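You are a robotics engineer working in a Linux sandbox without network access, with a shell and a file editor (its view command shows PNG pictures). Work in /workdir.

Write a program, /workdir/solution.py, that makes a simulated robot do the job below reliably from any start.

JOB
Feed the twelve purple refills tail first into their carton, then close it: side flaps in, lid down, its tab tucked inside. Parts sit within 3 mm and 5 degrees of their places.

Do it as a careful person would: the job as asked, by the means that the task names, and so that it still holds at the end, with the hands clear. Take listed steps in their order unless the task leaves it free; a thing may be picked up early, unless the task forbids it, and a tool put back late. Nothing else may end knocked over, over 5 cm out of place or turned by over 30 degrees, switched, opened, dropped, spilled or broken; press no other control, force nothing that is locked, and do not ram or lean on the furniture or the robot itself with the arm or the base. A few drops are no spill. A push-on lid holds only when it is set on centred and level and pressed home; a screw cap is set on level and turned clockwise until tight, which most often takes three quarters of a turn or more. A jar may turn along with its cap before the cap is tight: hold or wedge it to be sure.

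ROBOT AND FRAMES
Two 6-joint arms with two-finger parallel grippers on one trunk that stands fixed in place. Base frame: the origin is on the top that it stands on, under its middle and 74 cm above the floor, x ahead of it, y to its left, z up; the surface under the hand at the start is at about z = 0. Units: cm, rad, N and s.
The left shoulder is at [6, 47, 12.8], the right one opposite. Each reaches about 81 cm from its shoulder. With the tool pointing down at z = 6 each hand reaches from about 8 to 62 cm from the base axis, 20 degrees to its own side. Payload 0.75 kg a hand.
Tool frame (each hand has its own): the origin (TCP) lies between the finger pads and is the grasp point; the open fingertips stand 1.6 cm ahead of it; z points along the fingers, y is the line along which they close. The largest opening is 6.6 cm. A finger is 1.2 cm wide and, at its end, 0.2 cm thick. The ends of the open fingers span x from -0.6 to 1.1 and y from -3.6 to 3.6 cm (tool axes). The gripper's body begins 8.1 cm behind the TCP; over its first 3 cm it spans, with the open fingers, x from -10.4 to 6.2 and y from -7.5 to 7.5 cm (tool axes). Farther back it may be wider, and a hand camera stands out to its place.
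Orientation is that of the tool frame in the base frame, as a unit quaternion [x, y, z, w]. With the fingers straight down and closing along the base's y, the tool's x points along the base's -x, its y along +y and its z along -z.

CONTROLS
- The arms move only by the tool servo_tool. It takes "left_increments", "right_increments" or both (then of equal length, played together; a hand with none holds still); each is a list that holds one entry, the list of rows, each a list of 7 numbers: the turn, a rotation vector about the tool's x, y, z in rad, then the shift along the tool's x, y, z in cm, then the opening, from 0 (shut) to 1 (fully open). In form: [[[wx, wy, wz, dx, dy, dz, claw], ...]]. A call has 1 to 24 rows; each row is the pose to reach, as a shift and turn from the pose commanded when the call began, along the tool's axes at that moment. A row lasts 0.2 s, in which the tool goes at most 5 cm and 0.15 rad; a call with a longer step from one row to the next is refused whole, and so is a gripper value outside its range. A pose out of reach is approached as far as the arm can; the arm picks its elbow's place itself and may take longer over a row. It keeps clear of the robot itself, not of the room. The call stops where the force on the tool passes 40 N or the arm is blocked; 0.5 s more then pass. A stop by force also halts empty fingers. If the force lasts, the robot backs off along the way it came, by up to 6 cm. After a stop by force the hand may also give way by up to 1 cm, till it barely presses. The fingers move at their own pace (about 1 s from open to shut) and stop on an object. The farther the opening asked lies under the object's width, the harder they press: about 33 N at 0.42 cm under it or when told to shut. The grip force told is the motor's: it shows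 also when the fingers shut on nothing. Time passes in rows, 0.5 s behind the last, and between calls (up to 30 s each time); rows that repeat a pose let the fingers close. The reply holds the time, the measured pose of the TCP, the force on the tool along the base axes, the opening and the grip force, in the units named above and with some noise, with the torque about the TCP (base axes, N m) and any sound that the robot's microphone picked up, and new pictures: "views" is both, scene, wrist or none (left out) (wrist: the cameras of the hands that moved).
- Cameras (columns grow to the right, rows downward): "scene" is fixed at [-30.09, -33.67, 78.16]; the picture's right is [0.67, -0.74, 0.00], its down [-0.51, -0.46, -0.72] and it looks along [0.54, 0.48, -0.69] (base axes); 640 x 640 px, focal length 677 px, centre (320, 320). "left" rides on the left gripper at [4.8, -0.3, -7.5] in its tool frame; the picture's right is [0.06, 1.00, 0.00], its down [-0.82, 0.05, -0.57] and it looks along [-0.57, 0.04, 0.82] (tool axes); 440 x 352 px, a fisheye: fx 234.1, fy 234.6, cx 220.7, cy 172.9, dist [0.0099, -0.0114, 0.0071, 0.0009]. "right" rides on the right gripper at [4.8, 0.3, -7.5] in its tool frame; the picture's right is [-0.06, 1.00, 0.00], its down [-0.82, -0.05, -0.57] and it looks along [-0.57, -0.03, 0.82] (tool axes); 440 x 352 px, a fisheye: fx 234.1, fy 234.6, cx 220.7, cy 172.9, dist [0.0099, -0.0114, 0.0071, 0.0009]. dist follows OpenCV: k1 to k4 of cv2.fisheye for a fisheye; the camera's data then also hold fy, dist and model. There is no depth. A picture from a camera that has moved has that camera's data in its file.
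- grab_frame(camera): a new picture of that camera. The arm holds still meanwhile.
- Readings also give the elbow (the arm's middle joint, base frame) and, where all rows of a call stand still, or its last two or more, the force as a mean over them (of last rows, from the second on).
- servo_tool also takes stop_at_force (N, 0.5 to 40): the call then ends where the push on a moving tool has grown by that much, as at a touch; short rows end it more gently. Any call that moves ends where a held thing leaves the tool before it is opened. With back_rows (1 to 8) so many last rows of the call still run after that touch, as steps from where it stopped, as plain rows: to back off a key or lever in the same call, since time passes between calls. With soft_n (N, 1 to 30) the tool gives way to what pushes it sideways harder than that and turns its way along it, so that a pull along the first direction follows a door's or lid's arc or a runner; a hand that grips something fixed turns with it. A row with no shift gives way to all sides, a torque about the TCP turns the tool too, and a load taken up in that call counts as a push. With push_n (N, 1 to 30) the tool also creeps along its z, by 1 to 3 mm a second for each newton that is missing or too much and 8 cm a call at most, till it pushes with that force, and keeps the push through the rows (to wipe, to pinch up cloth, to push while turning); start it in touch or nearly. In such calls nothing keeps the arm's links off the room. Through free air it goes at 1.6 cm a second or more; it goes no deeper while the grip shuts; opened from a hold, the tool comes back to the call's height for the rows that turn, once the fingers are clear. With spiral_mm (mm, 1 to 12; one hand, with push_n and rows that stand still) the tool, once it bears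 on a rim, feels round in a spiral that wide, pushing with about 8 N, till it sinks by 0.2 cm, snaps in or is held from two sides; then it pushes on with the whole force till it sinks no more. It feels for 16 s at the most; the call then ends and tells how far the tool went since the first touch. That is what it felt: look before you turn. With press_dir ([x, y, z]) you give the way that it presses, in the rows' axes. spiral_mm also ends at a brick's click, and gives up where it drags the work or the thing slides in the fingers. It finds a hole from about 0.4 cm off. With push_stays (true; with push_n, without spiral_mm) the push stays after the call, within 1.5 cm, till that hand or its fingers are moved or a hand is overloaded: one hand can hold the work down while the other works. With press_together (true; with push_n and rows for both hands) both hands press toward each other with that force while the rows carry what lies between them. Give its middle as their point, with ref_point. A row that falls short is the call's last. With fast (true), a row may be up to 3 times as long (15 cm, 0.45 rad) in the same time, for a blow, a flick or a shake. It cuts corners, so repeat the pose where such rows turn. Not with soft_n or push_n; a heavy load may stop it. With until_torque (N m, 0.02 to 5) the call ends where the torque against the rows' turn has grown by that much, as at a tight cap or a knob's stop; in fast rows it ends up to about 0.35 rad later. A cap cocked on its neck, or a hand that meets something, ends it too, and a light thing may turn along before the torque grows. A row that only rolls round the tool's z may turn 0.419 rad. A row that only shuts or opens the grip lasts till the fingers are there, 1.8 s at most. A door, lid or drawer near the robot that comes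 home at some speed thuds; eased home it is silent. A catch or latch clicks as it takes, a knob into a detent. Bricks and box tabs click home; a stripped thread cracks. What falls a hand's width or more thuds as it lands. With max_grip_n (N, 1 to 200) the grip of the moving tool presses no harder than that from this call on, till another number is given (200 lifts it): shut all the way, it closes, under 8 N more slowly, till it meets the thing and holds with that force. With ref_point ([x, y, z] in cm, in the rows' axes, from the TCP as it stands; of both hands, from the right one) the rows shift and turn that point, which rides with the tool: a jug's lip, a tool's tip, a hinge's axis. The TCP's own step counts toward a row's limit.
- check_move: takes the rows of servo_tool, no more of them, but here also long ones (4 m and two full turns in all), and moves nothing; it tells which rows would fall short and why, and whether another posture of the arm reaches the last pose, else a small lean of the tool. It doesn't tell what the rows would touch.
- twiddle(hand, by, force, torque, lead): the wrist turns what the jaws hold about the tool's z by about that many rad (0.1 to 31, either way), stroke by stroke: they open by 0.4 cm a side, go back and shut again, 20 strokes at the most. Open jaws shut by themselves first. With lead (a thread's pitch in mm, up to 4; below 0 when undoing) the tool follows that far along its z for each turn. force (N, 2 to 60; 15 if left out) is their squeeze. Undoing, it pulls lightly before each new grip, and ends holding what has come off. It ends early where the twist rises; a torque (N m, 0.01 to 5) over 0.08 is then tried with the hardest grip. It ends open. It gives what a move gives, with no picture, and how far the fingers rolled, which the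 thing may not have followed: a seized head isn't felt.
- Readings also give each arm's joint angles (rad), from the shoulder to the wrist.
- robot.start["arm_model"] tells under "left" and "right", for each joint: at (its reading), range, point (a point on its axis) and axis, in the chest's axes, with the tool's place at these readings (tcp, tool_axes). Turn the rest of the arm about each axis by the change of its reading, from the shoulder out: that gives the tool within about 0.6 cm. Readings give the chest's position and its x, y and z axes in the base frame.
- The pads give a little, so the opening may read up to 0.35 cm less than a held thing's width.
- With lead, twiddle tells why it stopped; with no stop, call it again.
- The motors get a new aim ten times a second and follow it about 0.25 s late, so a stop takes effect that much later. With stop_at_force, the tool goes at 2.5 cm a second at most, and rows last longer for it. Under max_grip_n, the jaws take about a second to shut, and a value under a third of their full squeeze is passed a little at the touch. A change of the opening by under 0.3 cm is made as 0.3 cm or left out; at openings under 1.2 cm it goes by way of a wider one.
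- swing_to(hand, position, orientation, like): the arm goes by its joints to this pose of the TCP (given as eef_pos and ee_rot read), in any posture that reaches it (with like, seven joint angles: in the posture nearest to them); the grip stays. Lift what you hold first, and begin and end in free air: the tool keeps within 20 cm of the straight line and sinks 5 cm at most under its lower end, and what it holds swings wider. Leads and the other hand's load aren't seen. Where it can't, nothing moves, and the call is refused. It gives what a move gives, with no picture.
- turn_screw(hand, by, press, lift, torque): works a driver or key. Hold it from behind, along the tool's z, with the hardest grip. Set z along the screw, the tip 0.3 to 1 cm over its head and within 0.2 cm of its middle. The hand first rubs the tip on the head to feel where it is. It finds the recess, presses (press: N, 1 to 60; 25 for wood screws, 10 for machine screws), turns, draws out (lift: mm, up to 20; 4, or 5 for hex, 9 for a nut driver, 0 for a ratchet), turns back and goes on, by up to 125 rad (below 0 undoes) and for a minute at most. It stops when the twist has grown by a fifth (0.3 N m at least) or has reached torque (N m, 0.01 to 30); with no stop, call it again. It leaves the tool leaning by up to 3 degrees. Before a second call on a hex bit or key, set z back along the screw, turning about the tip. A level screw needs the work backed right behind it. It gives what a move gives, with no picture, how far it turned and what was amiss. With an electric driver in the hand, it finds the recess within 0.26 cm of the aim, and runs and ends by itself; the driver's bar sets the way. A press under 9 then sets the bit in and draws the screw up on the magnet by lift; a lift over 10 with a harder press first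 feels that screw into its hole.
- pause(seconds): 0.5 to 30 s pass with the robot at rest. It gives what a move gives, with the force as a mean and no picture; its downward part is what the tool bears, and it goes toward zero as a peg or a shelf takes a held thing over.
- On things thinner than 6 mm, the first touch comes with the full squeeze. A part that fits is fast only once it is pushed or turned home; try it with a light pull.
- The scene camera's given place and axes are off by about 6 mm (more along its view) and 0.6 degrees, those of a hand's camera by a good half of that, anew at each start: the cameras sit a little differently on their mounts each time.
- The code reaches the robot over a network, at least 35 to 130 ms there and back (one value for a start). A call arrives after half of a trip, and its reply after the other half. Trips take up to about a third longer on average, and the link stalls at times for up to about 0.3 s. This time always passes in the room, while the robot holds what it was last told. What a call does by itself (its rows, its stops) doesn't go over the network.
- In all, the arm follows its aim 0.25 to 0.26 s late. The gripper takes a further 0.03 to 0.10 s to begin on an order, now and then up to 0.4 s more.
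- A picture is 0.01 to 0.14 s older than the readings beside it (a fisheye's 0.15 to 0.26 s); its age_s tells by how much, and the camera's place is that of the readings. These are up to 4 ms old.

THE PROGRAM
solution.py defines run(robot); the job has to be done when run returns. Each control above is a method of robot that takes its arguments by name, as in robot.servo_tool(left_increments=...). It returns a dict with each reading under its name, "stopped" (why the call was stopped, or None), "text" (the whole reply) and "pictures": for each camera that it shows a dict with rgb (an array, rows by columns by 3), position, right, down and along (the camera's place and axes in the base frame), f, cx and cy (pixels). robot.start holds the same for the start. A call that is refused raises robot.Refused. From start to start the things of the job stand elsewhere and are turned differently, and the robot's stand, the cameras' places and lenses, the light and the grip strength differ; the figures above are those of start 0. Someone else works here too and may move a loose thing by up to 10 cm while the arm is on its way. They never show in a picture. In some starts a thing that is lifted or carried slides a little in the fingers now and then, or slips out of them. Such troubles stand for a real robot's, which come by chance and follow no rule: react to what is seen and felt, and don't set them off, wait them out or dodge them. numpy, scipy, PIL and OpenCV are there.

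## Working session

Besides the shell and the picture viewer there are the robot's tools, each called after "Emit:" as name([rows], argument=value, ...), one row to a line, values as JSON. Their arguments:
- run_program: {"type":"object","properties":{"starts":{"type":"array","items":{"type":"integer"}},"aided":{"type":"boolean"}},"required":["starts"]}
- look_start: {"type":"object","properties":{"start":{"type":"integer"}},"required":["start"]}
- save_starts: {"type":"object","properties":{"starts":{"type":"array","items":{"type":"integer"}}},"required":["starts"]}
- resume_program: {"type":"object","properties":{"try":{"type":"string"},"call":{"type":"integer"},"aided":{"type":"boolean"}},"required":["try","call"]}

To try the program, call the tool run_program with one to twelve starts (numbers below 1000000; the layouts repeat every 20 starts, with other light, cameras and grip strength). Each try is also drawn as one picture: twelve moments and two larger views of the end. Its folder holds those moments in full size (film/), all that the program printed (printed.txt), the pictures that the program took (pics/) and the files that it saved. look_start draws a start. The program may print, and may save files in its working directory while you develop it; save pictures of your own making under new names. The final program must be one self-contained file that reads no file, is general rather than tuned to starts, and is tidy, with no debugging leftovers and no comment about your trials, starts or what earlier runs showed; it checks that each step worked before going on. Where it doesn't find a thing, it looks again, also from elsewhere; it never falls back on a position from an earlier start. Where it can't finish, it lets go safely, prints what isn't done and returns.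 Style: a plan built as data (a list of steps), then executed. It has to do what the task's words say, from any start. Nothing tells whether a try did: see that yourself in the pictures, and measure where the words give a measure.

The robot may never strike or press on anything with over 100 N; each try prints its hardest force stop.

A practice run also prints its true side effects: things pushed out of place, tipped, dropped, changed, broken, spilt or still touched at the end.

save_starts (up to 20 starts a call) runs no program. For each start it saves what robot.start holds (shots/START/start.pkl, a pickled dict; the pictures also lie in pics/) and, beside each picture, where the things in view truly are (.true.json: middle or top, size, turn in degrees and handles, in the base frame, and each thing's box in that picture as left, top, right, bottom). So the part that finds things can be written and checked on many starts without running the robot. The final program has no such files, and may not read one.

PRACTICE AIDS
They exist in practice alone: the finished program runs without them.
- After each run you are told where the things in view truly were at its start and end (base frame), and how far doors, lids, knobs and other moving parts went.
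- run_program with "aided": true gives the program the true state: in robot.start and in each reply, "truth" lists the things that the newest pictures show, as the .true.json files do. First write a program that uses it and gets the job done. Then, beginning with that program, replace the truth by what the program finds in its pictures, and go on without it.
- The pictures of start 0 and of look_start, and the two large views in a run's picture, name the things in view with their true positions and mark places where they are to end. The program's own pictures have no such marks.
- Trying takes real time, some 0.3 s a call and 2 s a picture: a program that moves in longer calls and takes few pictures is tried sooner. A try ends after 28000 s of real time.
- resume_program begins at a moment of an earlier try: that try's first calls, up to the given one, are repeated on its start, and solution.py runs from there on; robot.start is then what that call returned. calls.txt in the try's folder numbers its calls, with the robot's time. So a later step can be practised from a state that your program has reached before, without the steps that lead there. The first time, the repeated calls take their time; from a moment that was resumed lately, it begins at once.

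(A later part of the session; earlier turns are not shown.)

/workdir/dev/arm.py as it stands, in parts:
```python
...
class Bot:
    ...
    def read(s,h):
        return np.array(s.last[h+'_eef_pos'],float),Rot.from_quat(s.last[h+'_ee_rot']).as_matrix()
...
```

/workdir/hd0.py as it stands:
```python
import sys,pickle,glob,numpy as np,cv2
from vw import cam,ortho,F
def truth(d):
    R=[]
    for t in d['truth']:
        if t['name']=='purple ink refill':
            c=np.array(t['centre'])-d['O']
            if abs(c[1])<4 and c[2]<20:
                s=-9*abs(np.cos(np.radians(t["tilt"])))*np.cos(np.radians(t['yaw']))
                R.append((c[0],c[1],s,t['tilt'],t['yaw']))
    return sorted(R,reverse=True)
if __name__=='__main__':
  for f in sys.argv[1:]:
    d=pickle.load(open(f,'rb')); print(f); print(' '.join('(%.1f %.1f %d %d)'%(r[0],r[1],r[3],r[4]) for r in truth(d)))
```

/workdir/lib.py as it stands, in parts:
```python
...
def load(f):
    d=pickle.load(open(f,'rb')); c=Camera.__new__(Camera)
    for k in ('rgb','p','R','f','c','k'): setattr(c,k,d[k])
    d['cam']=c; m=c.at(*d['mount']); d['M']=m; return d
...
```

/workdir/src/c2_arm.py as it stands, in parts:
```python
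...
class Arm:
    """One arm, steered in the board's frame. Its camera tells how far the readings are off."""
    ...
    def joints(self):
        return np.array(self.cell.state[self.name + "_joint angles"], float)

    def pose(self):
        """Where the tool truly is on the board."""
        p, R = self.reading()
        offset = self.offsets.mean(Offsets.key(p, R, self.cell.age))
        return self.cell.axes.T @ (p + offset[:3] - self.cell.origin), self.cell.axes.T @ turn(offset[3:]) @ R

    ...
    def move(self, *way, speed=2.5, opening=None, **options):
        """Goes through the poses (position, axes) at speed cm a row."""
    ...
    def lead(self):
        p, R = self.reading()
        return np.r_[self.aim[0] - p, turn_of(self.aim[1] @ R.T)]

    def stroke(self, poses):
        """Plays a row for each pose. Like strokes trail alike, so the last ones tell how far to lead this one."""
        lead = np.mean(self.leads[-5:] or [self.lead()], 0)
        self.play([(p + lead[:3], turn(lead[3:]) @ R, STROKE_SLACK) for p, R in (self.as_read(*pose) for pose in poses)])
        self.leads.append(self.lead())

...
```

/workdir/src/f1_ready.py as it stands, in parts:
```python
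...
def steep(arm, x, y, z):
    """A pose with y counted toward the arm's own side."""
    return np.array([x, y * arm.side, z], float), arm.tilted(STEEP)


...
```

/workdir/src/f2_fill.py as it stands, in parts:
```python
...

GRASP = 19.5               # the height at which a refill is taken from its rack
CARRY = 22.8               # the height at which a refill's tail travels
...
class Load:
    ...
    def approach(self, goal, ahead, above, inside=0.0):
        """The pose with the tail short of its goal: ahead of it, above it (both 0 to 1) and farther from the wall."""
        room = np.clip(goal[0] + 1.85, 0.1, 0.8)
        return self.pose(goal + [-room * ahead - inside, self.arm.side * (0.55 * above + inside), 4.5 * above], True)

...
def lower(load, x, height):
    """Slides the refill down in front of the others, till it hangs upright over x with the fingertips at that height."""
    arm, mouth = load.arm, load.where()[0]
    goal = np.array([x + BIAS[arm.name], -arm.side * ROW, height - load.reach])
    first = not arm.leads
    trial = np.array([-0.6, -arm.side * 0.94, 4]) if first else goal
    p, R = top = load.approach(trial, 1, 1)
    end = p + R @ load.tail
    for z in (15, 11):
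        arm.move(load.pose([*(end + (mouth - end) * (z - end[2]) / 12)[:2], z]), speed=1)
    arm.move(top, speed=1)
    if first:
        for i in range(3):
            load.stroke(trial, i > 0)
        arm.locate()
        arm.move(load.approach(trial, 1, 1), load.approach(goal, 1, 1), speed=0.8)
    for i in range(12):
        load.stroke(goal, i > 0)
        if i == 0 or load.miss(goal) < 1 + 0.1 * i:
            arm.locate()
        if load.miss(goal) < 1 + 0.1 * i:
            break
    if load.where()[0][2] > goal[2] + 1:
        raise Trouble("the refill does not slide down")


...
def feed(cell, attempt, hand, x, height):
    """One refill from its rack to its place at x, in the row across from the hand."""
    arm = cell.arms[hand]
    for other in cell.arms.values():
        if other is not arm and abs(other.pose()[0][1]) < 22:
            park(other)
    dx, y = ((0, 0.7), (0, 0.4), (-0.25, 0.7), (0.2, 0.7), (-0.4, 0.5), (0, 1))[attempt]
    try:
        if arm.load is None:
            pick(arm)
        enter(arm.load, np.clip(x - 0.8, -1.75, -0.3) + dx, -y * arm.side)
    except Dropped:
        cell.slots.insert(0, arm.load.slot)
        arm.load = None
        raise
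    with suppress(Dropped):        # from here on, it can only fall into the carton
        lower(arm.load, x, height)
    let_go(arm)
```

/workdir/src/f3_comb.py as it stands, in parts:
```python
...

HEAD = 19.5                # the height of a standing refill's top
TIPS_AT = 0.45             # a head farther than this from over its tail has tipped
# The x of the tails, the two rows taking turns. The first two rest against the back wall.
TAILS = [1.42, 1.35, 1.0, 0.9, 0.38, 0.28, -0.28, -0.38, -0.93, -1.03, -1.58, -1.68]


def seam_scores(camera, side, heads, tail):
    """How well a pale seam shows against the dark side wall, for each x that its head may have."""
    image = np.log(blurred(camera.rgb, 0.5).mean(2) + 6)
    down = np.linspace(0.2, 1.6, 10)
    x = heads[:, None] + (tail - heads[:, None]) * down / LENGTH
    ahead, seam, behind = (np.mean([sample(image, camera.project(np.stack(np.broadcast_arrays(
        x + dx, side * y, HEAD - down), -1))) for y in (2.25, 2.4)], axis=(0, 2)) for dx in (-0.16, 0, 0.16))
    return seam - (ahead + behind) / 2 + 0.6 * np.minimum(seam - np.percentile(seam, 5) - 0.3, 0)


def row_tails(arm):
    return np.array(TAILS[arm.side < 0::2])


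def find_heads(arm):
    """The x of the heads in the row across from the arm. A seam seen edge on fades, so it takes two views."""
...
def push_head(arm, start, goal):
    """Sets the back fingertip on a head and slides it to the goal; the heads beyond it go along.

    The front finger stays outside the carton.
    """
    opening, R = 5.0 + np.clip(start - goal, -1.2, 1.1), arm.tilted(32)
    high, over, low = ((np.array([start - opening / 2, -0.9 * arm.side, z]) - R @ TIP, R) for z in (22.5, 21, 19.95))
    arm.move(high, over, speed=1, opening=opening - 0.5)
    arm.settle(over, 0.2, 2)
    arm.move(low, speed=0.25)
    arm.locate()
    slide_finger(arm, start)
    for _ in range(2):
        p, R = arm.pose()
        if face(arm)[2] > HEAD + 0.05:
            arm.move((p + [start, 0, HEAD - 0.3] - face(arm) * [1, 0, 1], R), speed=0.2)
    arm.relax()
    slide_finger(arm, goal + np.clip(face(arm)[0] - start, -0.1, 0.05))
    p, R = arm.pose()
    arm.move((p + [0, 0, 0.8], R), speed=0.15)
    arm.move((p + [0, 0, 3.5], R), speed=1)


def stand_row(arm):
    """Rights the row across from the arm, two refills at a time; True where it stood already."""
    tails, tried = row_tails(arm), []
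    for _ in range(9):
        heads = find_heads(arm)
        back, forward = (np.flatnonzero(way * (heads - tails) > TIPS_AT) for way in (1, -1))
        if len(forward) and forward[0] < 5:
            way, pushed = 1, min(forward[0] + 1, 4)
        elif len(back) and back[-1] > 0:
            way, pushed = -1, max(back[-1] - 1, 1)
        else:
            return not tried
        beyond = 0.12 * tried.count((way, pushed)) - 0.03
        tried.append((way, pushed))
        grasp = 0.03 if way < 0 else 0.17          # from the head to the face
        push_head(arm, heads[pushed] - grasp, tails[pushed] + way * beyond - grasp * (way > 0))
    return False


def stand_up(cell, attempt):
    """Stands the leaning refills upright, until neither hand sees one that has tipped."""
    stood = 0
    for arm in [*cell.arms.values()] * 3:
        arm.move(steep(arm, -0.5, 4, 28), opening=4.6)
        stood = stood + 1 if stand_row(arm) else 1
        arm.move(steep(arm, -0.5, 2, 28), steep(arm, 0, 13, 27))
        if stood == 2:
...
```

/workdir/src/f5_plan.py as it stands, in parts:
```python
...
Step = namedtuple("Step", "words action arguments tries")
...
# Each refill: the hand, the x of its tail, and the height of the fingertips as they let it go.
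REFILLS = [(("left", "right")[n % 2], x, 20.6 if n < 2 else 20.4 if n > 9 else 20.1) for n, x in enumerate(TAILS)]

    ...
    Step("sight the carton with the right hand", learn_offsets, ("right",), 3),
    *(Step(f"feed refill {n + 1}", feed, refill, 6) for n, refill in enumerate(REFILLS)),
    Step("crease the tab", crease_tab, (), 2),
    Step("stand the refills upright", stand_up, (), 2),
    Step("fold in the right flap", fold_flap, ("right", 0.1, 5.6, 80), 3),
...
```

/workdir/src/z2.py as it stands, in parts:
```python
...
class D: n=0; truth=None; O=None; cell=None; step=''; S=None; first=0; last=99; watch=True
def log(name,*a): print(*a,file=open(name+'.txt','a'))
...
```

```bash
cd /workdir; cat > an1.py <<'E'
import json,sys,glob,numpy as np
np.set_printoptions(precision=2,suppress=True,linewidth=190)
for d in sorted(sum([glob.glob(f'runs/{a}_start*') for a in sys.argv[1:]],[])):
    try: L=[json.loads(l) for l in open(d+'/truth.txt')]
    except: continue
    lid=[]
    for e in L:
        if e['tag'].startswith('feed'):
            lid+=[t['now'] for t in e['truth'] if t['name'].endswith('lid')][:1] or [0]
    print(d[5:],'lid',' '.join('%.0f'%a for a in lid))
    e=L[-1]; O=np.array(e['O'])
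    R=[(*(np.array(t['centre'])-O),t['tilt'],(t['yaw']+90)%180-90) for t in e['truth'] if t['name']=='purple ink refill']
    for s in (-1,1):
        S=np.array(sorted([r for r in R if 0<r[1]*s<4],reverse=True))
        if len(S): print('   ',s,'x',S[:,0],'y',S[:,1]*s,'tilt',(90-S[:,3]).round(0),'yaw',S[:,4].round(0))
E
python3 an1.py 144 145; sed -n 1,30p runs/145_start1384/held.txt
```

```text
144_start1384 lid 127 127 127 127 126 125 125 117 117 116
    -1 x [ 1.3  0.7  0.2 -0.8 -1.3] y [0.8 0.8 0.7 0.7 0.7] tilt [-5. -5. -4. -3. -3.] yaw [-1.  0.  0.  7.  5.]
    1 x [ 1.   0.5 -0.1 -0.6 -1.6] y [1.8 1.8 1.  1.3 1.7] tilt [-5. -4. -4. -4. -2.] yaw [ 1.  1. -5.  4. -2.]
144_start6000 lid 123 126 126 125 125 125 125 125 124 124 123 123
    -1 x [ 1.9  1.   0.5  0.  -0.5 -1.1] y [1.2 1.3 1.2 1.2 1.2 1.1] tilt [1. 3. 4. 5. 6. 6.] yaw [-10.   1.   1.   1.   3.   3.]
    1 x [ 1.9  1.3  0.8  0.3 -0.3 -0.8] y [1.2 1.3 1.3 1.3 1.3 1.1] tilt [1. 3. 4. 5. 5. 6.] yaw [-6. -1. -1. -1. -1. -1.]
144_start6021 lid 124 128 128 128 128 127 127 127 127 127 126 126
    -1 x [ 1.9  1.4  0.9  0.4 -0.2 -0.7] y [1.3 1.3 1.3 1.2 1.2 1.2] tilt [1. 2. 3. 4. 5. 6.] yaw [-2. -2. -2. -2. -1. -1.]
    1 x [ 1.8  1.2  0.7  0.2 -0.4 -0.9] y [1.2 1.2 1.3 1.3 1.3 1.2] tilt [2. 3. 4. 5. 6. 7.] yaw [-3. -3. -3. -3. -3. -5.]
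144_start6042 lid 124 125 125 125 125 125 124
    -1 x [ 0.4 -0.1 -0.7 -1.2] y [1.3 1.3 1.1 1.2] tilt [-9. -8. -7. -6.] yaw [0. 0. 1. 3.]
    1 x [ 0.2 -0.4 -1. ] y [1.2 1.2 1.2] tilt [-8. -7. -6.] yaw [-1.  0.  0.]
144_start6063 lid 123 127 127 127 126 126 126 126 125 125 124 124
    -1 x [ 2.   1.5  1.   0.5 -0.1 -1.1] y [1.2 1.3 1.3 1.3 1.1 1.3] tilt [1. 1. 2. 3. 4. 1.] yaw [-1. -3. -1. -1. -2. -1.]
    1 x [ 1.4  0.8  0.3 -0.2 -1.3 -2. ] y [1.1 1.2 1.2 1.2 1.  1.3] tilt [2. 3. 4. 4. 1. 0.] yaw [ -2.  -2.  -1.  -5. -11.  -1.]
144_start6085 lid 127 127 127 126 126 126 126 125 125 124 124 122
    -1 x [ 2.   1.5  0.7 -0.2 -0.9 -1.8] y [1.2 1.2 1.3 1.3 1.2 1.2] tilt [1. 2. 2. 0. 0. 0.] yaw [ -3.  -2.  -3. -27.  -7. -12.]
    1 x [ 1.8  1.3  0.8 -0.3 -1.  -1.7] y [1.3 1.3 1.3 0.7 1.2 1.3] tilt [1. 3. 3. 0. 0. 0.] yaw [ -1.   0.   0.  -1.  -6. -11.]
144_start6107 lid 123 127 127 127 126 126 126 126 126 126 125 125
    -1 x [ 2.   1.5  0.9  0.4 -0.1 -0.7] y [1.3 1.2 1.1 1.3 1.2 1.2] tilt [1. 2. 3. 4. 5. 6.] yaw [-2. -2. -2. -1. -1. -1.]
    1 x [ 1.8  1.3  0.7  0.2 -0.3 -0.9] y [1.2 1.2 1.3 1.3 1.2 1.2] tilt [1. 2. 3. 4. 6. 6.] yaw [-1. -1. -2. -2. -2. -6.]
144_start6129 lid 124 126 126 126 126 126 126 126 126 125 125 125
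    -1 x [ 1.9  1.4  0.9  0.3 -0.2 -0.7] y [1.2 1.3 1.3 1.2 1.3 1.2] tilt [1. 2. 3. 4. 5. 6.] yaw [-3. -2. -3. -2. -2.  0.]
    1 x [ 1.8  1.2  0.7  0.2 -0.3 -0.9] y [1.2 1.2 1.2 1.2 1.2 1.1] tilt [1. 3. 4. 5. 6. 6.] yaw [-3. -3. -3. -3. -4. -8.]
144_start6151 lid 124 125 125 125 124 124 124 124 124 124 123 123
    -1 x [ 1.9  1.4  0.9 -0.2 -0.9 -1.5] y [1.2 1.2 1.2 1.1 1.2 1.2] tilt [1. 2. 3. 0. 0. 0.] yaw [-1. -1.  0. -3.  0. -3.]
    1 x [ 1.7  1.2  0.6 -0.5 -1.2 -1.9] y [1.3 1.3 1.2 1.2 1.3 1.3] tilt [1. 2. 3. 0. 0. 0.] yaw [ 0.  0.  0. -1. -3. -4.]
144_start6176 lid 123 125 125 124 124 124 124 124 124 124 123 123
    -1 x [ 2.   1.5  0.9  0.4 -0.1 -0.6] y [1.2 1.3 1.2 1.2 1.2 1.2] tilt [1. 2. 3. 4. 5. 6.] yaw [-3. -2. -2. -2. -1. -1.]
    1 x [ 1.8  1.3  0.8  0.2 -0.3 -0.9] y [1.3 1.3 1.3 1.2 1.3 1. ] tilt [1. 2. 3. 4. 5. 6.] yaw [-2. -2. -1. -2. -2. -6.]
145_start1384 lid 130 132 132 131 124 124 116 116 115 115 104 104
    -1 x [ 1.8  1.2  0.5 -0.1 -0.9 -1.8] y [1.3 1.3 1.2 1.2 1.3 1.2] tilt [ 0.  0.  0.  0.  0. -1.] yaw [ -7.  -9.  -9.  -4. -27. -14.]
    1 x [ 1.8  0.9  0.3 -0.6 -1.  -1.9] y [1.3 1.3 1.3 1.3 1.  1.3] tilt [ 0.  0.  0.  1.  1. -2.] yaw [-2. -6. -7.  1.  9. -1.]
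145_start6000 lid 130 136 133 132 131 130 130
    -1 x [ 1.4  0.7 -1.3 -1.9] y [1.3 1.3 1.3 1.3] tilt [6. 6. 0. 0.] yaw [1. 3. 7. 7.]
    1 x [ 1.1 -1.2 -1.8] y [1.  1.2 1.2] tilt [6. 0. 0.] yaw [-8.  8. 13.]
145_start6042 lid 131 131 131 131 130 130 130 129 129 128 128 128
    -1 x [ 1.9  0.9  0.5 -0.1 -0.7 -1.5] y [1.3 1.3 1.2 1.2 1.2 1.2] tilt [ 0. -2. -2. -1. -1.  0.] yaw [ 0.  0. -2. -3. -5.  1.]
    1 x [ 1.2  0.3 -0.2 -0.7 -1.3 -1.9] y [1.3 1.3 1.1 1.3 1.  1.2] tilt [-3. -2. -1.  0.  0.  0.] yaw [ 1.  0. -4. -4.  6. -3.]
145_start6063 lid 130 130 130 130 129 129 128 128 128 128 128 127
    -1 x [ 1.6  1.   0.4 -0.2 -0.9 -1.8] y [1.2 1.2 1.2 0.8 1.2 1.2] tilt [ 0.  0.  0.  0.  0. -2.] yaw [8. 8. 5. 6. 7. 0.]
    1 x [ 1.9  1.2  0.3 -0.6 -1.1 -1.9] y [1.3 1.3 1.3 1.3 1.3 1.3] tilt [ 0.  0.  0.  0.  0. -1.] yaw [ 8.  8.  5.  7.  6. -4.]
145_start6085 lid 128 128 128 129 129 128 128 128 127 126 126 126
    -1 x [ 2.1  1.4  0.6 -0.1 -0.7 -1.7] y [1.2 1.2 1.2 1.3 1.2 1.2] tilt [ 0.  0. -1.  0.  0. -2.] yaw [-8. -5.  1. 12. -2. -1.]
    1 x [ 1.7  1.   0.2 -0.4 -1.  -1.9] y [1.3 1.1 1.3 1.3 1.  1.3] tilt [ 0.  0. -1. -1.  0. -1.] yaw [-4. -4.  0. 13.  2. -1.]
145_start6176 lid 127 129 129
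    -1 x [1.9 1.3] y [1.1 1.2] tilt [1. 2.] yaw [-4.  3.]
    1 x [1.7] y [1.1] tilt [2.] yaw [-6.]
42 feed refill 1 l mouth [-0.05 -0.12 -0.21] 91 w 0.05
51 feed refill 1 l low [ 0.06  0.04 -0.04] 88 strokes 3
54 feed refill 1 l low [ 0.01  0.13 -0.11] 88 strokes 4
56 feed refill 1 l low [-0.02  0.11 -0.16] 88 strokes 5
76 feed refill 2 r mouth [-0.01  0.17 -0.19] 90 w 0.05
84 feed refill 2 r low [-0.05  0.17 -0.07] 88 strokes 3
87 feed refill 2 r low [-0.16  0.1  -0.04] 88 strokes 4
89 feed refill 2 r low [-0.12  0.05 -0.02] 88 strokes 5
109 feed refill 3 l mouth [-0.11 -0.17 -0.14] 90 w 0.04
116 feed refill 3 l low [ 0.11 -0.03 -0.1 ] 89 strokes 6
122 feed refill 3 l low [-0.01  0.04 -0.03] 88 strokes 11
142 feed refill 4 r mouth [ 0.01  0.1  -0.29] 90 w 0.04
148 feed refill 4 r low [-0.15  0.02 -0.19] 88 strokes 6
170 feed refill 5 l mouth [-0.06 -0.12 -0.18] 90 w 0.07
177 feed refill 5 l low [ 0.4  -0.05 -0.05] 92 strokes 12
186 feed refill 5 l low [-0.03  0.03 -0.06] 88 strokes 20
208 feed refill 6 r mouth [ 0.02  0.09 -0.11] 90 w 0.05
216 feed refill 6 r low [-0.07 -0.01 -0.01] 88 strokes 7
236 feed refill 7 l mouth [-0.08 -0.13 -0.18] 90 w 0.04
250 feed refill 7 l mouth [-0.06  0.09 -0.19] 91 w 0.04
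258 feed refill 7 l mouth [-0.07  0.23 -0.13] 90 w 0.04
267 feed refill 7 l mouth [-0.09  0.45 -0.14] 91 w 0.04
273 feed refill 7 l mouth [-0.05 -0.28 -0.08] 90 w 0.04
280 feed refill 7 l low [ 0.51 -0.23  0.01] 93 strokes 21
289 feed refill 7 l low [-0.07  0.11 -0.01] 89 strokes 29
311 feed refill 8 r mouth [-0.07  0.02 -0.17] 90 w 0.02
319 feed refill 8 r mouth [-0.04 -0.08 -0.18] 90 w 0.02
325 feed refill 8 r low [-0.11 -0.15  0.02] 88 strokes 8
327 feed refill 8 r low [-0.1  -0.13 -0.02] 88 strokes 9
330 feed refill 8 r low [-0.07 -0.17  0.04] 88 strokes 11
```

```bash
cd /workdir; cat hv.py; ls runs/145_start6063/*heads.pkl | tail -4; ls runs/145_start1384/*heads.pkl | tail -4; tail -1 runs/145_start6063/truth.txt | python3 -c "
import json,sys
e=json.loads(sys.stdin.read())
for t in e['truth'][:4]: print(t)"
```

```text
import sys,pickle,numpy as np,cv2
from hd0 import *
ims=[]; S=90
for f in sys.argv[1:]:
    d=pickle.load(open(f,'rb')); c=cam(d); o=ortho(c,19.5,S); o=o/np.percentile(o[90:-90,60:-60],99); o=(255*np.clip(o,0,1)**.8).astype(np.uint8).copy()
    for x,y,s,_,_ in truth(d):
        for e in (1,-1):
            cv2.circle(o,(int((3.2-y-e*1.35)*S),int((3-x-s)*S)),3,(255,0,0) if e*y>0 else (255,255,0),-1)
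    cv2.circle(o,(int((3.2-c.p[1])*S),int((3-c.p[0])*S)),4,(0,255,0),1)
    ims.append(o[40:-40])
while len(ims)%2: ims.append(ims[0]*0)
cv2.imwrite('v.png',np.vstack([np.hstack(ims[i:i+2]) for i in range(0,len(ims),2)])[...,::-1])
runs/145_start6063/0630_r_heads.pkl
runs/145_start6063/0632_r_heads.pkl
runs/145_start6063/0636_l_heads.pkl
runs/145_start6063/0638_l_heads.pkl
runs/145_start1384/0635_r_heads.pkl
runs/145_start1384/0637_r_heads.pkl
runs/145_start1384/0641_l_heads.pkl
runs/145_start1384/0643_l_heads.pkl
{'name': 'purple ink refill', 'centre': [17.9, -0.7, 10.5], 'size': [18.0, 2.7, 0.4], 'yaw': -173.0, 'tilt': 90, 'foot_top_z': [1.5, 19.5]}
{'name': 'purple ink refill', 'centre': [17.0, -0.7, 10.5], 'size': [18.0, 2.7, 0.4], 'yaw': 0.0, 'tilt': 92, 'foot_top_z': [1.5, 19.5]}
{'name': 'purple ink refill', 'centre': [19.8, -0.7, 10.5], 'size': [18.0, 2.7, 0.4], 'yaw': -172.0, 'tilt': 90, 'foot_top_z': [1.5, 19.5]}
{'name': 'purple ink refill', 'centre': [18.6, -0.3, 10.5], 'size': [18.0, 2.7, 0.4], 'yaw': -174.0, 'tilt': 90, 'foot_top_z': [1.5, 19.5]}
```

```bash
cd /workdir; python3 hv.py runs/145_start6063/0630_r_heads.pkl runs/145_start6063/0636_l_heads.pkl runs/145_start1384/0635_r_heads.pkl runs/145_start1384/0641_l_heads.pkl; for s in 6063 1384; do python3 - <<E
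import json,numpy as np
for l in open('runs/145_start$s/truth.txt'):
    e=json.loads(l)
    if not e['tag'].startswith('feed'): continue
    O=np.array(e['O'])
    R=sorted([tuple(np.round((np.array(t['centre'])-O)[:2],1)) for t in e['truth'] if t['name']=='purple ink refill' and abs(t['centre'][1]-O[1])<4],reverse=True)
    print(e['tag'][12:],' '.join('%.1f/%.1f'%r for r in R))
E
done
```

```text
1 1.8/-1.3
2 1.8/-1.2 1.6/1.3
3 1.8/-1.3 1.7/1.2 1.2/-1.2
4 1.9/-1.2 1.7/1.4 -0.4/-0.9 -0.7/1.3
5 0.3/-1.2 0.0/1.1 -0.6/-1.1 -1.1/-1.3 -1.4/1.2
6 1.3/1.3 -0.7/-1.2 -1.0/1.4 -1.2/-1.2 -1.7/-1.2 -1.8/1.4
7 2.0/1.3 1.8/-1.3 1.5/1.3 1.3/-1.3 0.7/1.2 0.7/-1.3 0.2/-0.8
8 2.0/1.4 1.8/-1.2 1.5/1.4 1.3/-1.2 0.8/1.3 0.7/-1.2 0.3/-0.7 0.0/1.3
9 2.0/1.2 1.8/-1.3 1.5/1.2 1.3/-1.3 0.8/1.2 0.8/-1.3 0.3/-0.9 0.0/1.2 -0.4/-1.3
10 2.0/1.3 1.8/-1.2 1.5/1.3 1.3/-1.2 0.8/1.3 0.7/-1.2 0.2/-0.8 0.0/1.3 -0.4/-1.2 -0.6/1.3
11 1.9/1.2 1.8/-1.3 1.4/1.2 1.3/-1.3 0.7/1.2 0.7/-1.3 0.2/-0.9 -0.1/1.2 -0.4/-1.3 -0.6/1.2 -0.9/-1.3
12 1.9/1.3 1.7/-1.2 1.4/1.3 1.2/-1.2 0.7/1.3 0.6/-1.2 0.2/-0.7 -0.1/1.3 -0.4/-1.2 -0.6/1.3 -0.9/-1.2 -1.1/1.3
1 1.4/-1.3
2 1.6/-1.2 1.3/1.3
3 1.9/-1.3 1.7/1.1 1.3/-1.2
4 1.9/-1.2 -0.1/1.3 -0.5/-1.0 -0.7/1.3
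5 0.2/-1.2 -0.6/-1.3 -1.6/1.2 -1.9/-1.3 -2.1/1.2
6 0.3/1.4 -0.8/-1.2 -1.3/1.3 -1.3/-1.2 -1.8/1.3 -1.8/-1.2
7 1.2/1.2 0.9/-1.3 -0.2/-1.3 -1.4/1.2 -1.4/-1.3 -2.0/1.2 -2.0/-1.3
8 1.4/1.3 1.1/-1.2 0.7/-1.2 0.5/1.2 -1.3/-1.2 -1.5/1.3 -2.0/1.3 -2.0/-1.2
9 1.9/1.2 1.7/-1.3 1.0/-1.3 0.7/1.2 0.5/-1.3 0.2/1.2 0.0/-1.3 -1.8/1.2 -1.9/-1.3
10 1.9/1.3 1.8/-1.3 1.3/-1.3 1.1/1.3 0.8/-1.3 0.6/1.3 0.3/-1.3 -0.1/1.3 -0.5/-1.3 -0.6/0.7
11 1.6/-1.2 1.5/1.2 1.0/-1.3 0.8/1.2 0.5/-1.3 0.2/1.2 -0.1/-1.3 -0.7/1.2 -0.8/-1.4 -1.1/0.5 -1.6/-1.3
12 1.9/1.3 1.9/-1.1 1.4/-1.2 1.2/1.3 0.9/-1.2 0.6/1.3 0.4/-1.2 -0.1/1.3 -0.4/-1.3 -0.5/1.1 -1.0/-1.2 -1.1/1.3
```

View /workdir/v.png

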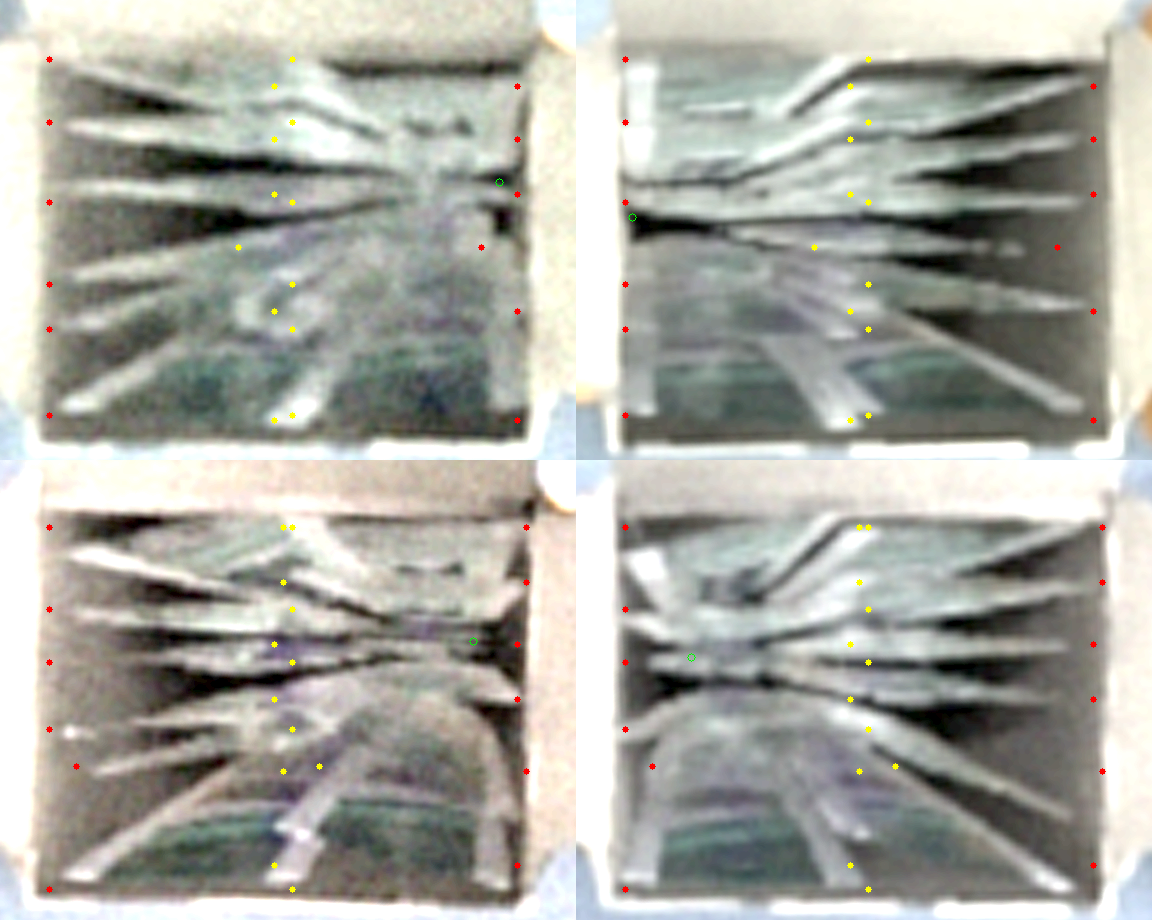

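```bash
cd /workdir; cat runs/145_start6176/printed.txt | cut -c1-220; grep -E "refill [34] " runs/145_start6176/held.txt; grep -E "refill 4" runs/145_start6176/locate.txt | head -30; sed -n 140,160p runs/145_start6176/calls.txt | cut -c1-200; cat mf.sh
```

```text
feed refill 4: row 1 steps farther than a row can; nothing moved
feed refill 4: row 1 steps farther than a row can; nothing moved
feed refill 4: row 1 steps farther than a row can; nothing moved
feed refill 4: row 1 steps farther than a row can; nothing moved
feed refill 4: row 1 steps farther than a row can; nothing moved
feed refill 4: row 1 steps farther than a row can; nothing moved
Not done: feed refill 4; feed refill 5; feed refill 6; feed refill 7; feed refill 8; feed refill 9; feed refill 10; feed refill 11; feed refill 12; crease the tab; stand the refills upright; fold in the right flap; fold 
lef112 lid127 rig119 tuc12
114 feed refill 3 l mouth [-0.02 -0.1  -0.3 ] 90 w 0.06
121 feed refill 3 l low [-0.08  0.03 -0.13] 88 strokes 5
124 feed refill 3 l low [ 0.    0.12 -0.08] 88 strokes 7
143 feed refill 4 r mouth [-0.11  0.15 -0.06] 90 w 0.06
155 feed refill 4 r mouth [-0.02  0.1  -0.05] 90 w 0.06
168 feed refill 4 r mouth [-0.09  0.18 -0.13] 89 w 0.06
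179 feed refill 4 r mouth [-0.06  0.11 -0.14] 90 w 0.06
195 feed refill 4 r mouth [-0.09  0.21 -0.16] 90 w 0.06
208 feed refill 4 r mouth [-0.03  0.13 -0.13] 90 w 0.06
[134] r feed refill 4  [  4.29 -23.17  22.27] jump [ 0.03 -0.05  0.04] [ 0.  -0.1  0.1]
[136] r feed refill 4  [  4.07 -23.2   19.38] jump [0.03 0.01 0.02] [ 0.  -0.  -0.1]
[143] r feed refill 4  [-0.76  0.25 39.42] jump [-0.02 -0.   -0.  ] [-0.  0.  0.]
[155] r feed refill 4  [-0.45 -0.24 39.62] jump [-0.02 -0.    0.01] [0. 0. 0.]
[168] r feed refill 4  [-0.62  0.39 39.09] jump [-0.01  0.    0.  ] [-0.  0.  0.]
[179] r feed refill 4  [-0.3 -0.  39.6] jump [-0.01 -0.   -0.  ] [-0.  0.  0.]
[195] r feed refill 4  [-0.69 -0.09 39.62] jump [-0.   -0.01  0.  ] [-0. -0.  0.]
[208] r feed refill 4  [-0.33  0.59 39.78] jump [-0.01 -0.02  0.  ] [-0. -0.  0.]
[221] r feed refill 4  [  2.67 -22.97  26.54] jump [0.01 0.01 0.02] [ 0.1 -0.1 -0. ]
140 199.1 s servo_tool
141 201.1 s servo_tool
142 201.2 s grab_frame
143 201.9 s grab_frame
144 203.2 s servo_tool
145 204.2 s servo_tool
146 206.2 s servo_tool
147 207.8 s servo_tool
148 209.3 s servo_tool
149 210.9 s servo_tool
150 215.0 s servo_tool
151 216.3 s servo_tool
152 217.3 s servo_tool
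153 218.5 s servo_tool
154 218.7 s grab_frame
155 219.5 s grab_frame
156 220.8 s servo_tool
157 221.8 s servo_tool
158 222.8 s servo_tool
159 224.8 s servo_tool
160 226.2 s servo_tool
#!/bin/sh
cd /workdir; ./mk.sh a_geo.py b_board.py c2_arm.py f1_ready.py f2_fill.py f3_comb.py f4_close.py f5_plan.py "$@"; python3 -m pyflakes solution.py 2>/dev/null; python3 -c "import solution"
```

```bash
cd /workdir; sed -n 85,100p runs/145_start6176/calls.txt | cut -c1-200; grep -E "refill [23] " runs/145_start6176/locate.txt; grep "refill 2 " runs/145_start6176/held.txt; python3 - <<'E'
import json,numpy as np
for l in open('/workdir/runs/145_start6176/truth.txt'):
    e=json.loads(l); O=np.array(e['O'])
    print(e['tag'],[(np.round(np.array(t['centre'])-O,1).tolist(),t['tilt']) for t in e['truth'] if t['name']=='purple ink refill' and abs(t['centre'][1]-O[1])<4])
E
grep -n "SLOTS\b\|SLOT_FOOT\|^RACK\|^RIM\|RACK =" src/b_board.py | head; grep -n "def put_back" -A18 final_v2.py
```

```text
85 115.6 s servo_tool
86 119.2 s servo_tool
87 122.8 s servo_tool
88 122.9 s grab_frame
89 125.5 s servo_tool
90 127.7 s servo_tool
91 127.7 s grab_frame
92 131.3 s servo_tool
93 131.6 s grab_frame
94 133.2 s servo_tool
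95 134.8 s servo_tool
96 136.2 s servo_tool
97 137.3 s servo_tool
98 137.4 s grab_frame
99 139.2 s servo_tool
100 141.2 s servo_tool
[65] r feed refill 2  [ -4.15 -23.19  22.44] jump [-0.02 -0.06 -0.05] [-0.2  0.  -0.1]
[69] r feed refill 2  [ -3.83 -23.19  19.19] jump [0.03 0.03 0.05] [ 0.  -0.1 -0.1]
[76] r feed refill 2  [-0.77  0.14 39.18] jump [-0.01 -0.    0.01] [ 0.  -0.1 -0. ]
[88] r feed refill 2  [-0.04 -0.04 21.84] jump [-0.01  0.01  0.02] [0.1 0.1 0. ]
[91] r feed refill 2  [ 2.11  0.56 21.78] jump [0.08 0.01 0.02] [0.  0.2 0. ]
[93] r feed refill 2  [ 2.03  0.56 21.82] jump [0.01 0.01 0.01] [ 0. -0. -0.]
[98] r feed refill 2  [-0.33 -0.05 26.23] jump [-0.04 -0.   -0.01] [ 0.  0. -0.]
[103] l feed refill 3  [ 3.84 23.08 22.27] jump [-0.24 -0.1  -0.08] [ 0.2  0.5 -0.2]
[107] l feed refill 3  [ 3.95 23.09 19.27] jump [-0.03 -0.05  0.02] [ 0.  -0.1 -0. ]
[114] l feed refill 3  [-0.22 -0.16 39.74] jump [-0.01  0.01  0.  ] [ 0. -0. -0.]
[121] l feed refill 3  [ 1.65 -0.56 21.25] jump [-0.01 -0.02  0.01] [-0. -0.  0.]
[124] l feed refill 3  [ 1.58 -0.57 21.3 ] jump [-0.01 -0.   -0.01] [ 0. -0.  0.]
[129] l feed refill 3  [-0.37  0.   26.43] jump [-0.03 -0.02 -0.01] [-0. -0. -0.]
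76 feed refill 2 r mouth [-0.09  0.11 -0.08] 90 w 0.07
88 feed refill 2 r low [0.02 0.03 0.03] 88 strokes 3
91 feed refill 2 r low [-0.07 -0.1  -0.01] 88 strokes 4
93 feed refill 2 r low [-0.05 -0.15 -0.05] 88 strokes 5
feed refill 1 [([1.8, -1.1, 10.5], 88)]
feed refill 2 [([1.4, -0.9, 10.5], 92), ([1.3, 1.3, 10.5], 90)]
feed refill 3 [([1.9, -1.1, 10.5], 89), ([1.3, -1.2, 10.5], 88), ([1.7, 1.1, 10.5], 88)]
4:RIM, HALF_X = 20.1, 2.27                   # the carton's mouth
7:RACK, SLOT_FOOT = 6.02, 1.3                # a rack's top, and the floor of its slots
8:SLOTS = [(x, side * y) for y in (22.5, 18.0, 13.5) for x in (-4.0, 4.0) for side in (1, -1)]
1020:def put_back(arm):
1021-    """Stands the refill in hand in its rack again. The fingers open only once its tail is in the slot."""
1022-    load = arm.load
1023-    here, (x, y) = load.where()[0], load.slot
1024-    arm.move(*(load.pose([*spot, CARRY]) for spot in ((-1, here[1]), (-1, 7 * arm.side), (x, y))))
1025-    for dx, dy in ((0, 0), (0, 0.3), (0, -0.3), (0.2, 0), (-0.2, 0), (0, 0.6), (0, -0.6)):
1026-        arm.move(load.pose([x + dx, y + dy, RACK + 3]), speed=1.2)
1027-        arm.locate()
1028-        load.bring([x + dx, y + dy, RACK + 0.7], [0.1, 0.12, 0.4], 6, 0.6)
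1029-        arm.move(load.pose([x + dx, y + dy, RACK - 1.5]), speed=0.4)
1030-        if load.where()[0][2] < RACK - 0.8:
1031-            arm.move(load.pose([x, y, SLOT_FOOT + 0.5]), speed=0.5)
1032-            arm.load = None
1033-            break
1034-    withdraw(arm)
1035-
1036-
1037-def carry_out(cell, step):
1038-    """Tries a step until it has worked; False where it never does."""
```

View /workdir/runs/145_start6176/film.png

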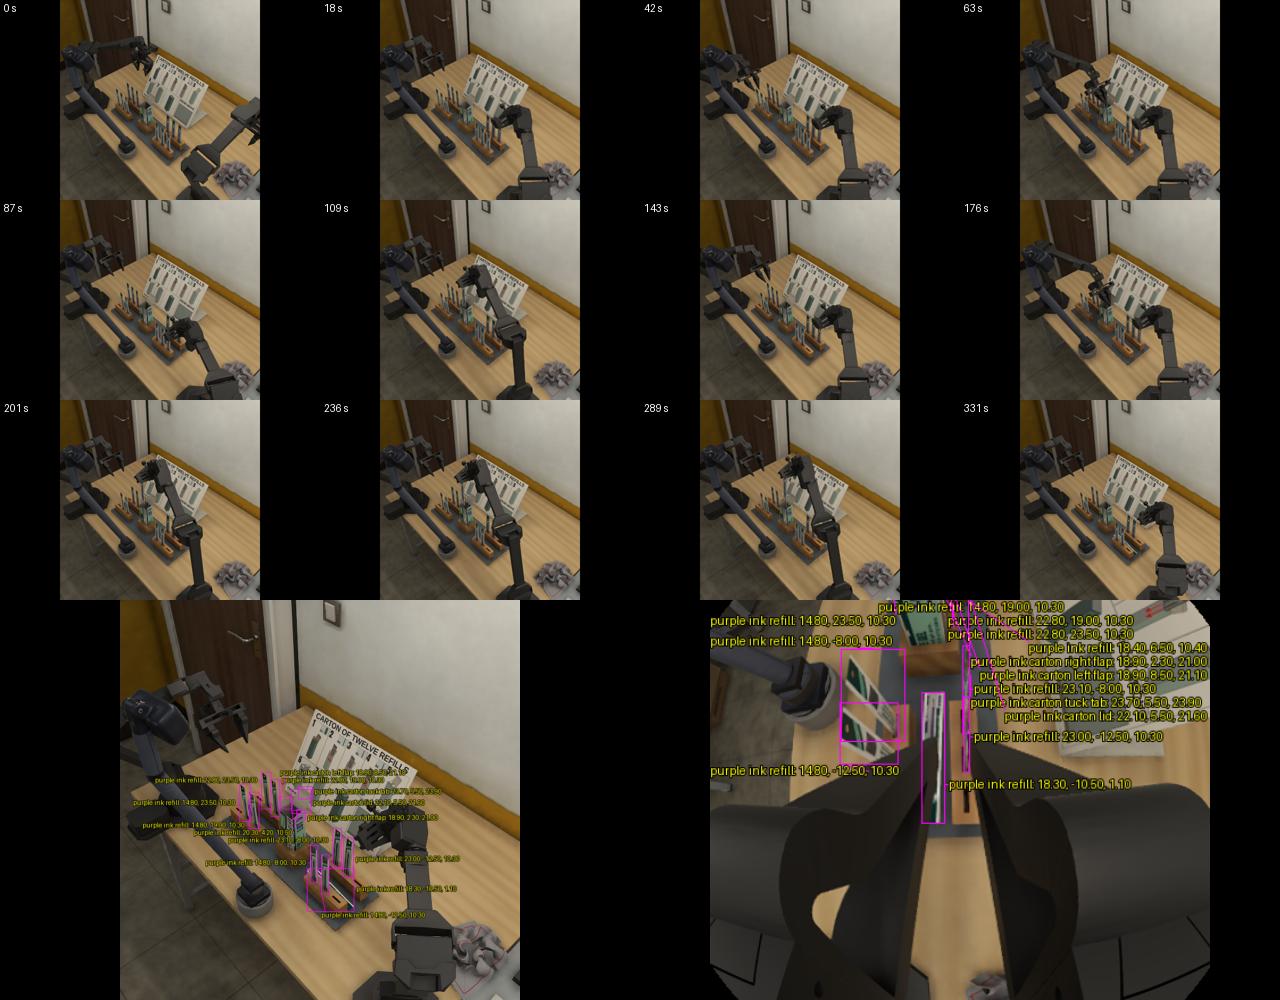

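```bash
cd /workdir; mkdir -p src_old4; cp src/f*.py src/c2_arm.py src/z2.py src_old4/; python3 - <<'E'
import re
def sub(f,a,b):
    s=open(f).read(); assert s.count(a)==1,(f,a,s.count(a)); open(f,'w').write(s.replace(a,b))
f='src/f2_fill.py'
sub(f,"GRASP = 19.5 ","GRASP = 19.0 ")
sub(f,"""    first = not arm.leads
    trial = np.array([-0.6, -arm.side * 0.94, 4]) if first else goal
    p, R = top = load.approach(trial, 1, 1)
    end = p + R @ load.tail
    for z in (15, 11):
        arm.move(load.pose([*(end + (mouth - end) * (z - end[2]) / 12)[:2], z]), speed=1)
    arm.move(top, speed=1)
    if first:
        for i in range(3):
""","""    p, R = top = load.approach(goal, 1, 1)
    end = p + R @ load.tail
    for z in (15, 11.5):
        arm.move(load.pose([*(end + (mouth - end) * (z - end[2]) / 12)[:2], z]), speed=1)
    arm.move(top, speed=1)
    if not arm.knows_lead():
        arm.leads, trial = [], np.array([max(x - 1.2, -1.3), -arm.side * 0.94, goal[2] + 0.5])
        arm.move(load.approach(trial, 1, 1), speed=0.8)
        for i in range(3):
""")
sub(f,"((0, 0.7), (0, 0.4), (-0.25, 0.7), (0.2, 0.7), (-0.4, 0.5), (0, 1))[attempt]","((0, 0.7), (0, 0.4), (-0.25, 0.7), (0.2, 0.7), (-0.4, 0.5), (0.9, 0.8), (1.5, 0.8), (0, 1))[attempt]")
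sub(f,"np.clip(x - 0.8, -1.75, -0.3) + dx","np.clip(x - 0.8, -1.4, -0.3) + dx")
f='src/c2_arm.py'
sub(f,"""    def stroke(self, poses):
""","""    def knows_lead(self):
        \"\"\"Whether the last strokes still tell how far the aim has to lead the tool.\"\"\"
        return bool(self.leads) and (abs(self.lead() - self.leads[-1]) < [1.5, 1.5, 1.5, 0.04, 0.04, 0.04]).all()

    def stroke(self, poses):
""")
f='src/f3_comb.py'
s=open(f).read()
a=s.index('HEAD = 19.5'); b=s.index('def seam_scores')
s=s[:a]+'''HEAD = 19.5                # the height of a standing refill's top
TIPS_AT = 0.45             # a head farther than this from over its tail has tipped
# The x of the tails, the two rows taking turns.
TAILS = [1.25, 1.15, 0.72, 0.62, 0.28, 0.18, -0.2, -0.3, -0.64, -0.74, -1.15, -1.25]
# Where a row's heads are to rest, from over their tails: two toward either wall, the middle two upright.
REST = np.array([0.85, 0.95, 0, 0, -0.95, -0.85])
PUSHES = ((4, -1), (1, 1), (2, -1), (3, 1))        # which of a row's heads may be pushed which way, in this order


'''+s[b:]
a=s.index('def stand_row')
s=s[:a]+'''def stand_row(arm):
    """Sets the heads right in the row across from the arm; True where they were right already."""
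    places, tried = row_tails(arm) + REST, []
    for _ in range(6):
        heads = find_heads(arm)
        due = [(i, way) for i, way in PUSHES if way * (places[i] - heads[i]) > TIPS_AT]
        if not due:
            return not tried
        i, way = due[0]
        goal = places[i] - 0.25 * REST[i] + way * (0.1 * tried.count(due[0]) - 0.03)
        tried.append(due[0])
        push_head(arm, *((heads[i] - 0.03, goal) if way < 0 else (heads[i] - 0.17, goal - 0.17)))
    return False


def spread_heads(cell, attempt):
    """Spreads the leaning refills over their places, until neither hand sees one that is amiss."""
    right = 0
    for arm in [*cell.arms.values()] * 3:
        arm.move(steep(arm, -0.5, 4, 28), opening=4.6)
        right = right + 1 if stand_row(arm) else 1
        arm.move(steep(arm, -0.5, 2, 28), steep(arm, 0, 13, 27))
        if right == 2:
            return
    print("Some refills may still lean off their places.")
'''
s=s.replace("np.clip(start - goal, -1.2, 1.1)","np.clip(start - goal, -2.4, 1.1)")
open(f,'w').write(s)
f='src/f5_plan.py'
sub(f,"20.6 if n < 2 else 20.4 if n > 9 else 20.1","21.6 if n < 2 else 20.8 if n < 4 else 20.1")
sub(f,"feed, refill, 6)","feed, refill, 8)")
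sub(f,'Step("stand the refills upright", stand_up, (), 2)','Step("spread the refills over their places", spread_heads, (), 2)')
s=open('src/z2.py').read()
s+='''
_kl=Arm.knows_lead
def knows_lead(self):
    k=_kl(self); log('lead',D.n,D.step,self.name[0],k,self.lead()*[1,1,1,57,57,57],(self.leads or [np.zeros(6)])[-1]*[1,1,1,57,57,57],self.joints()); return k
Arm.knows_lead=knows_lead
'''
open('src/z2.py','w').write(s)
E
./mf.sh z2.py
```

```text
(no output)
```

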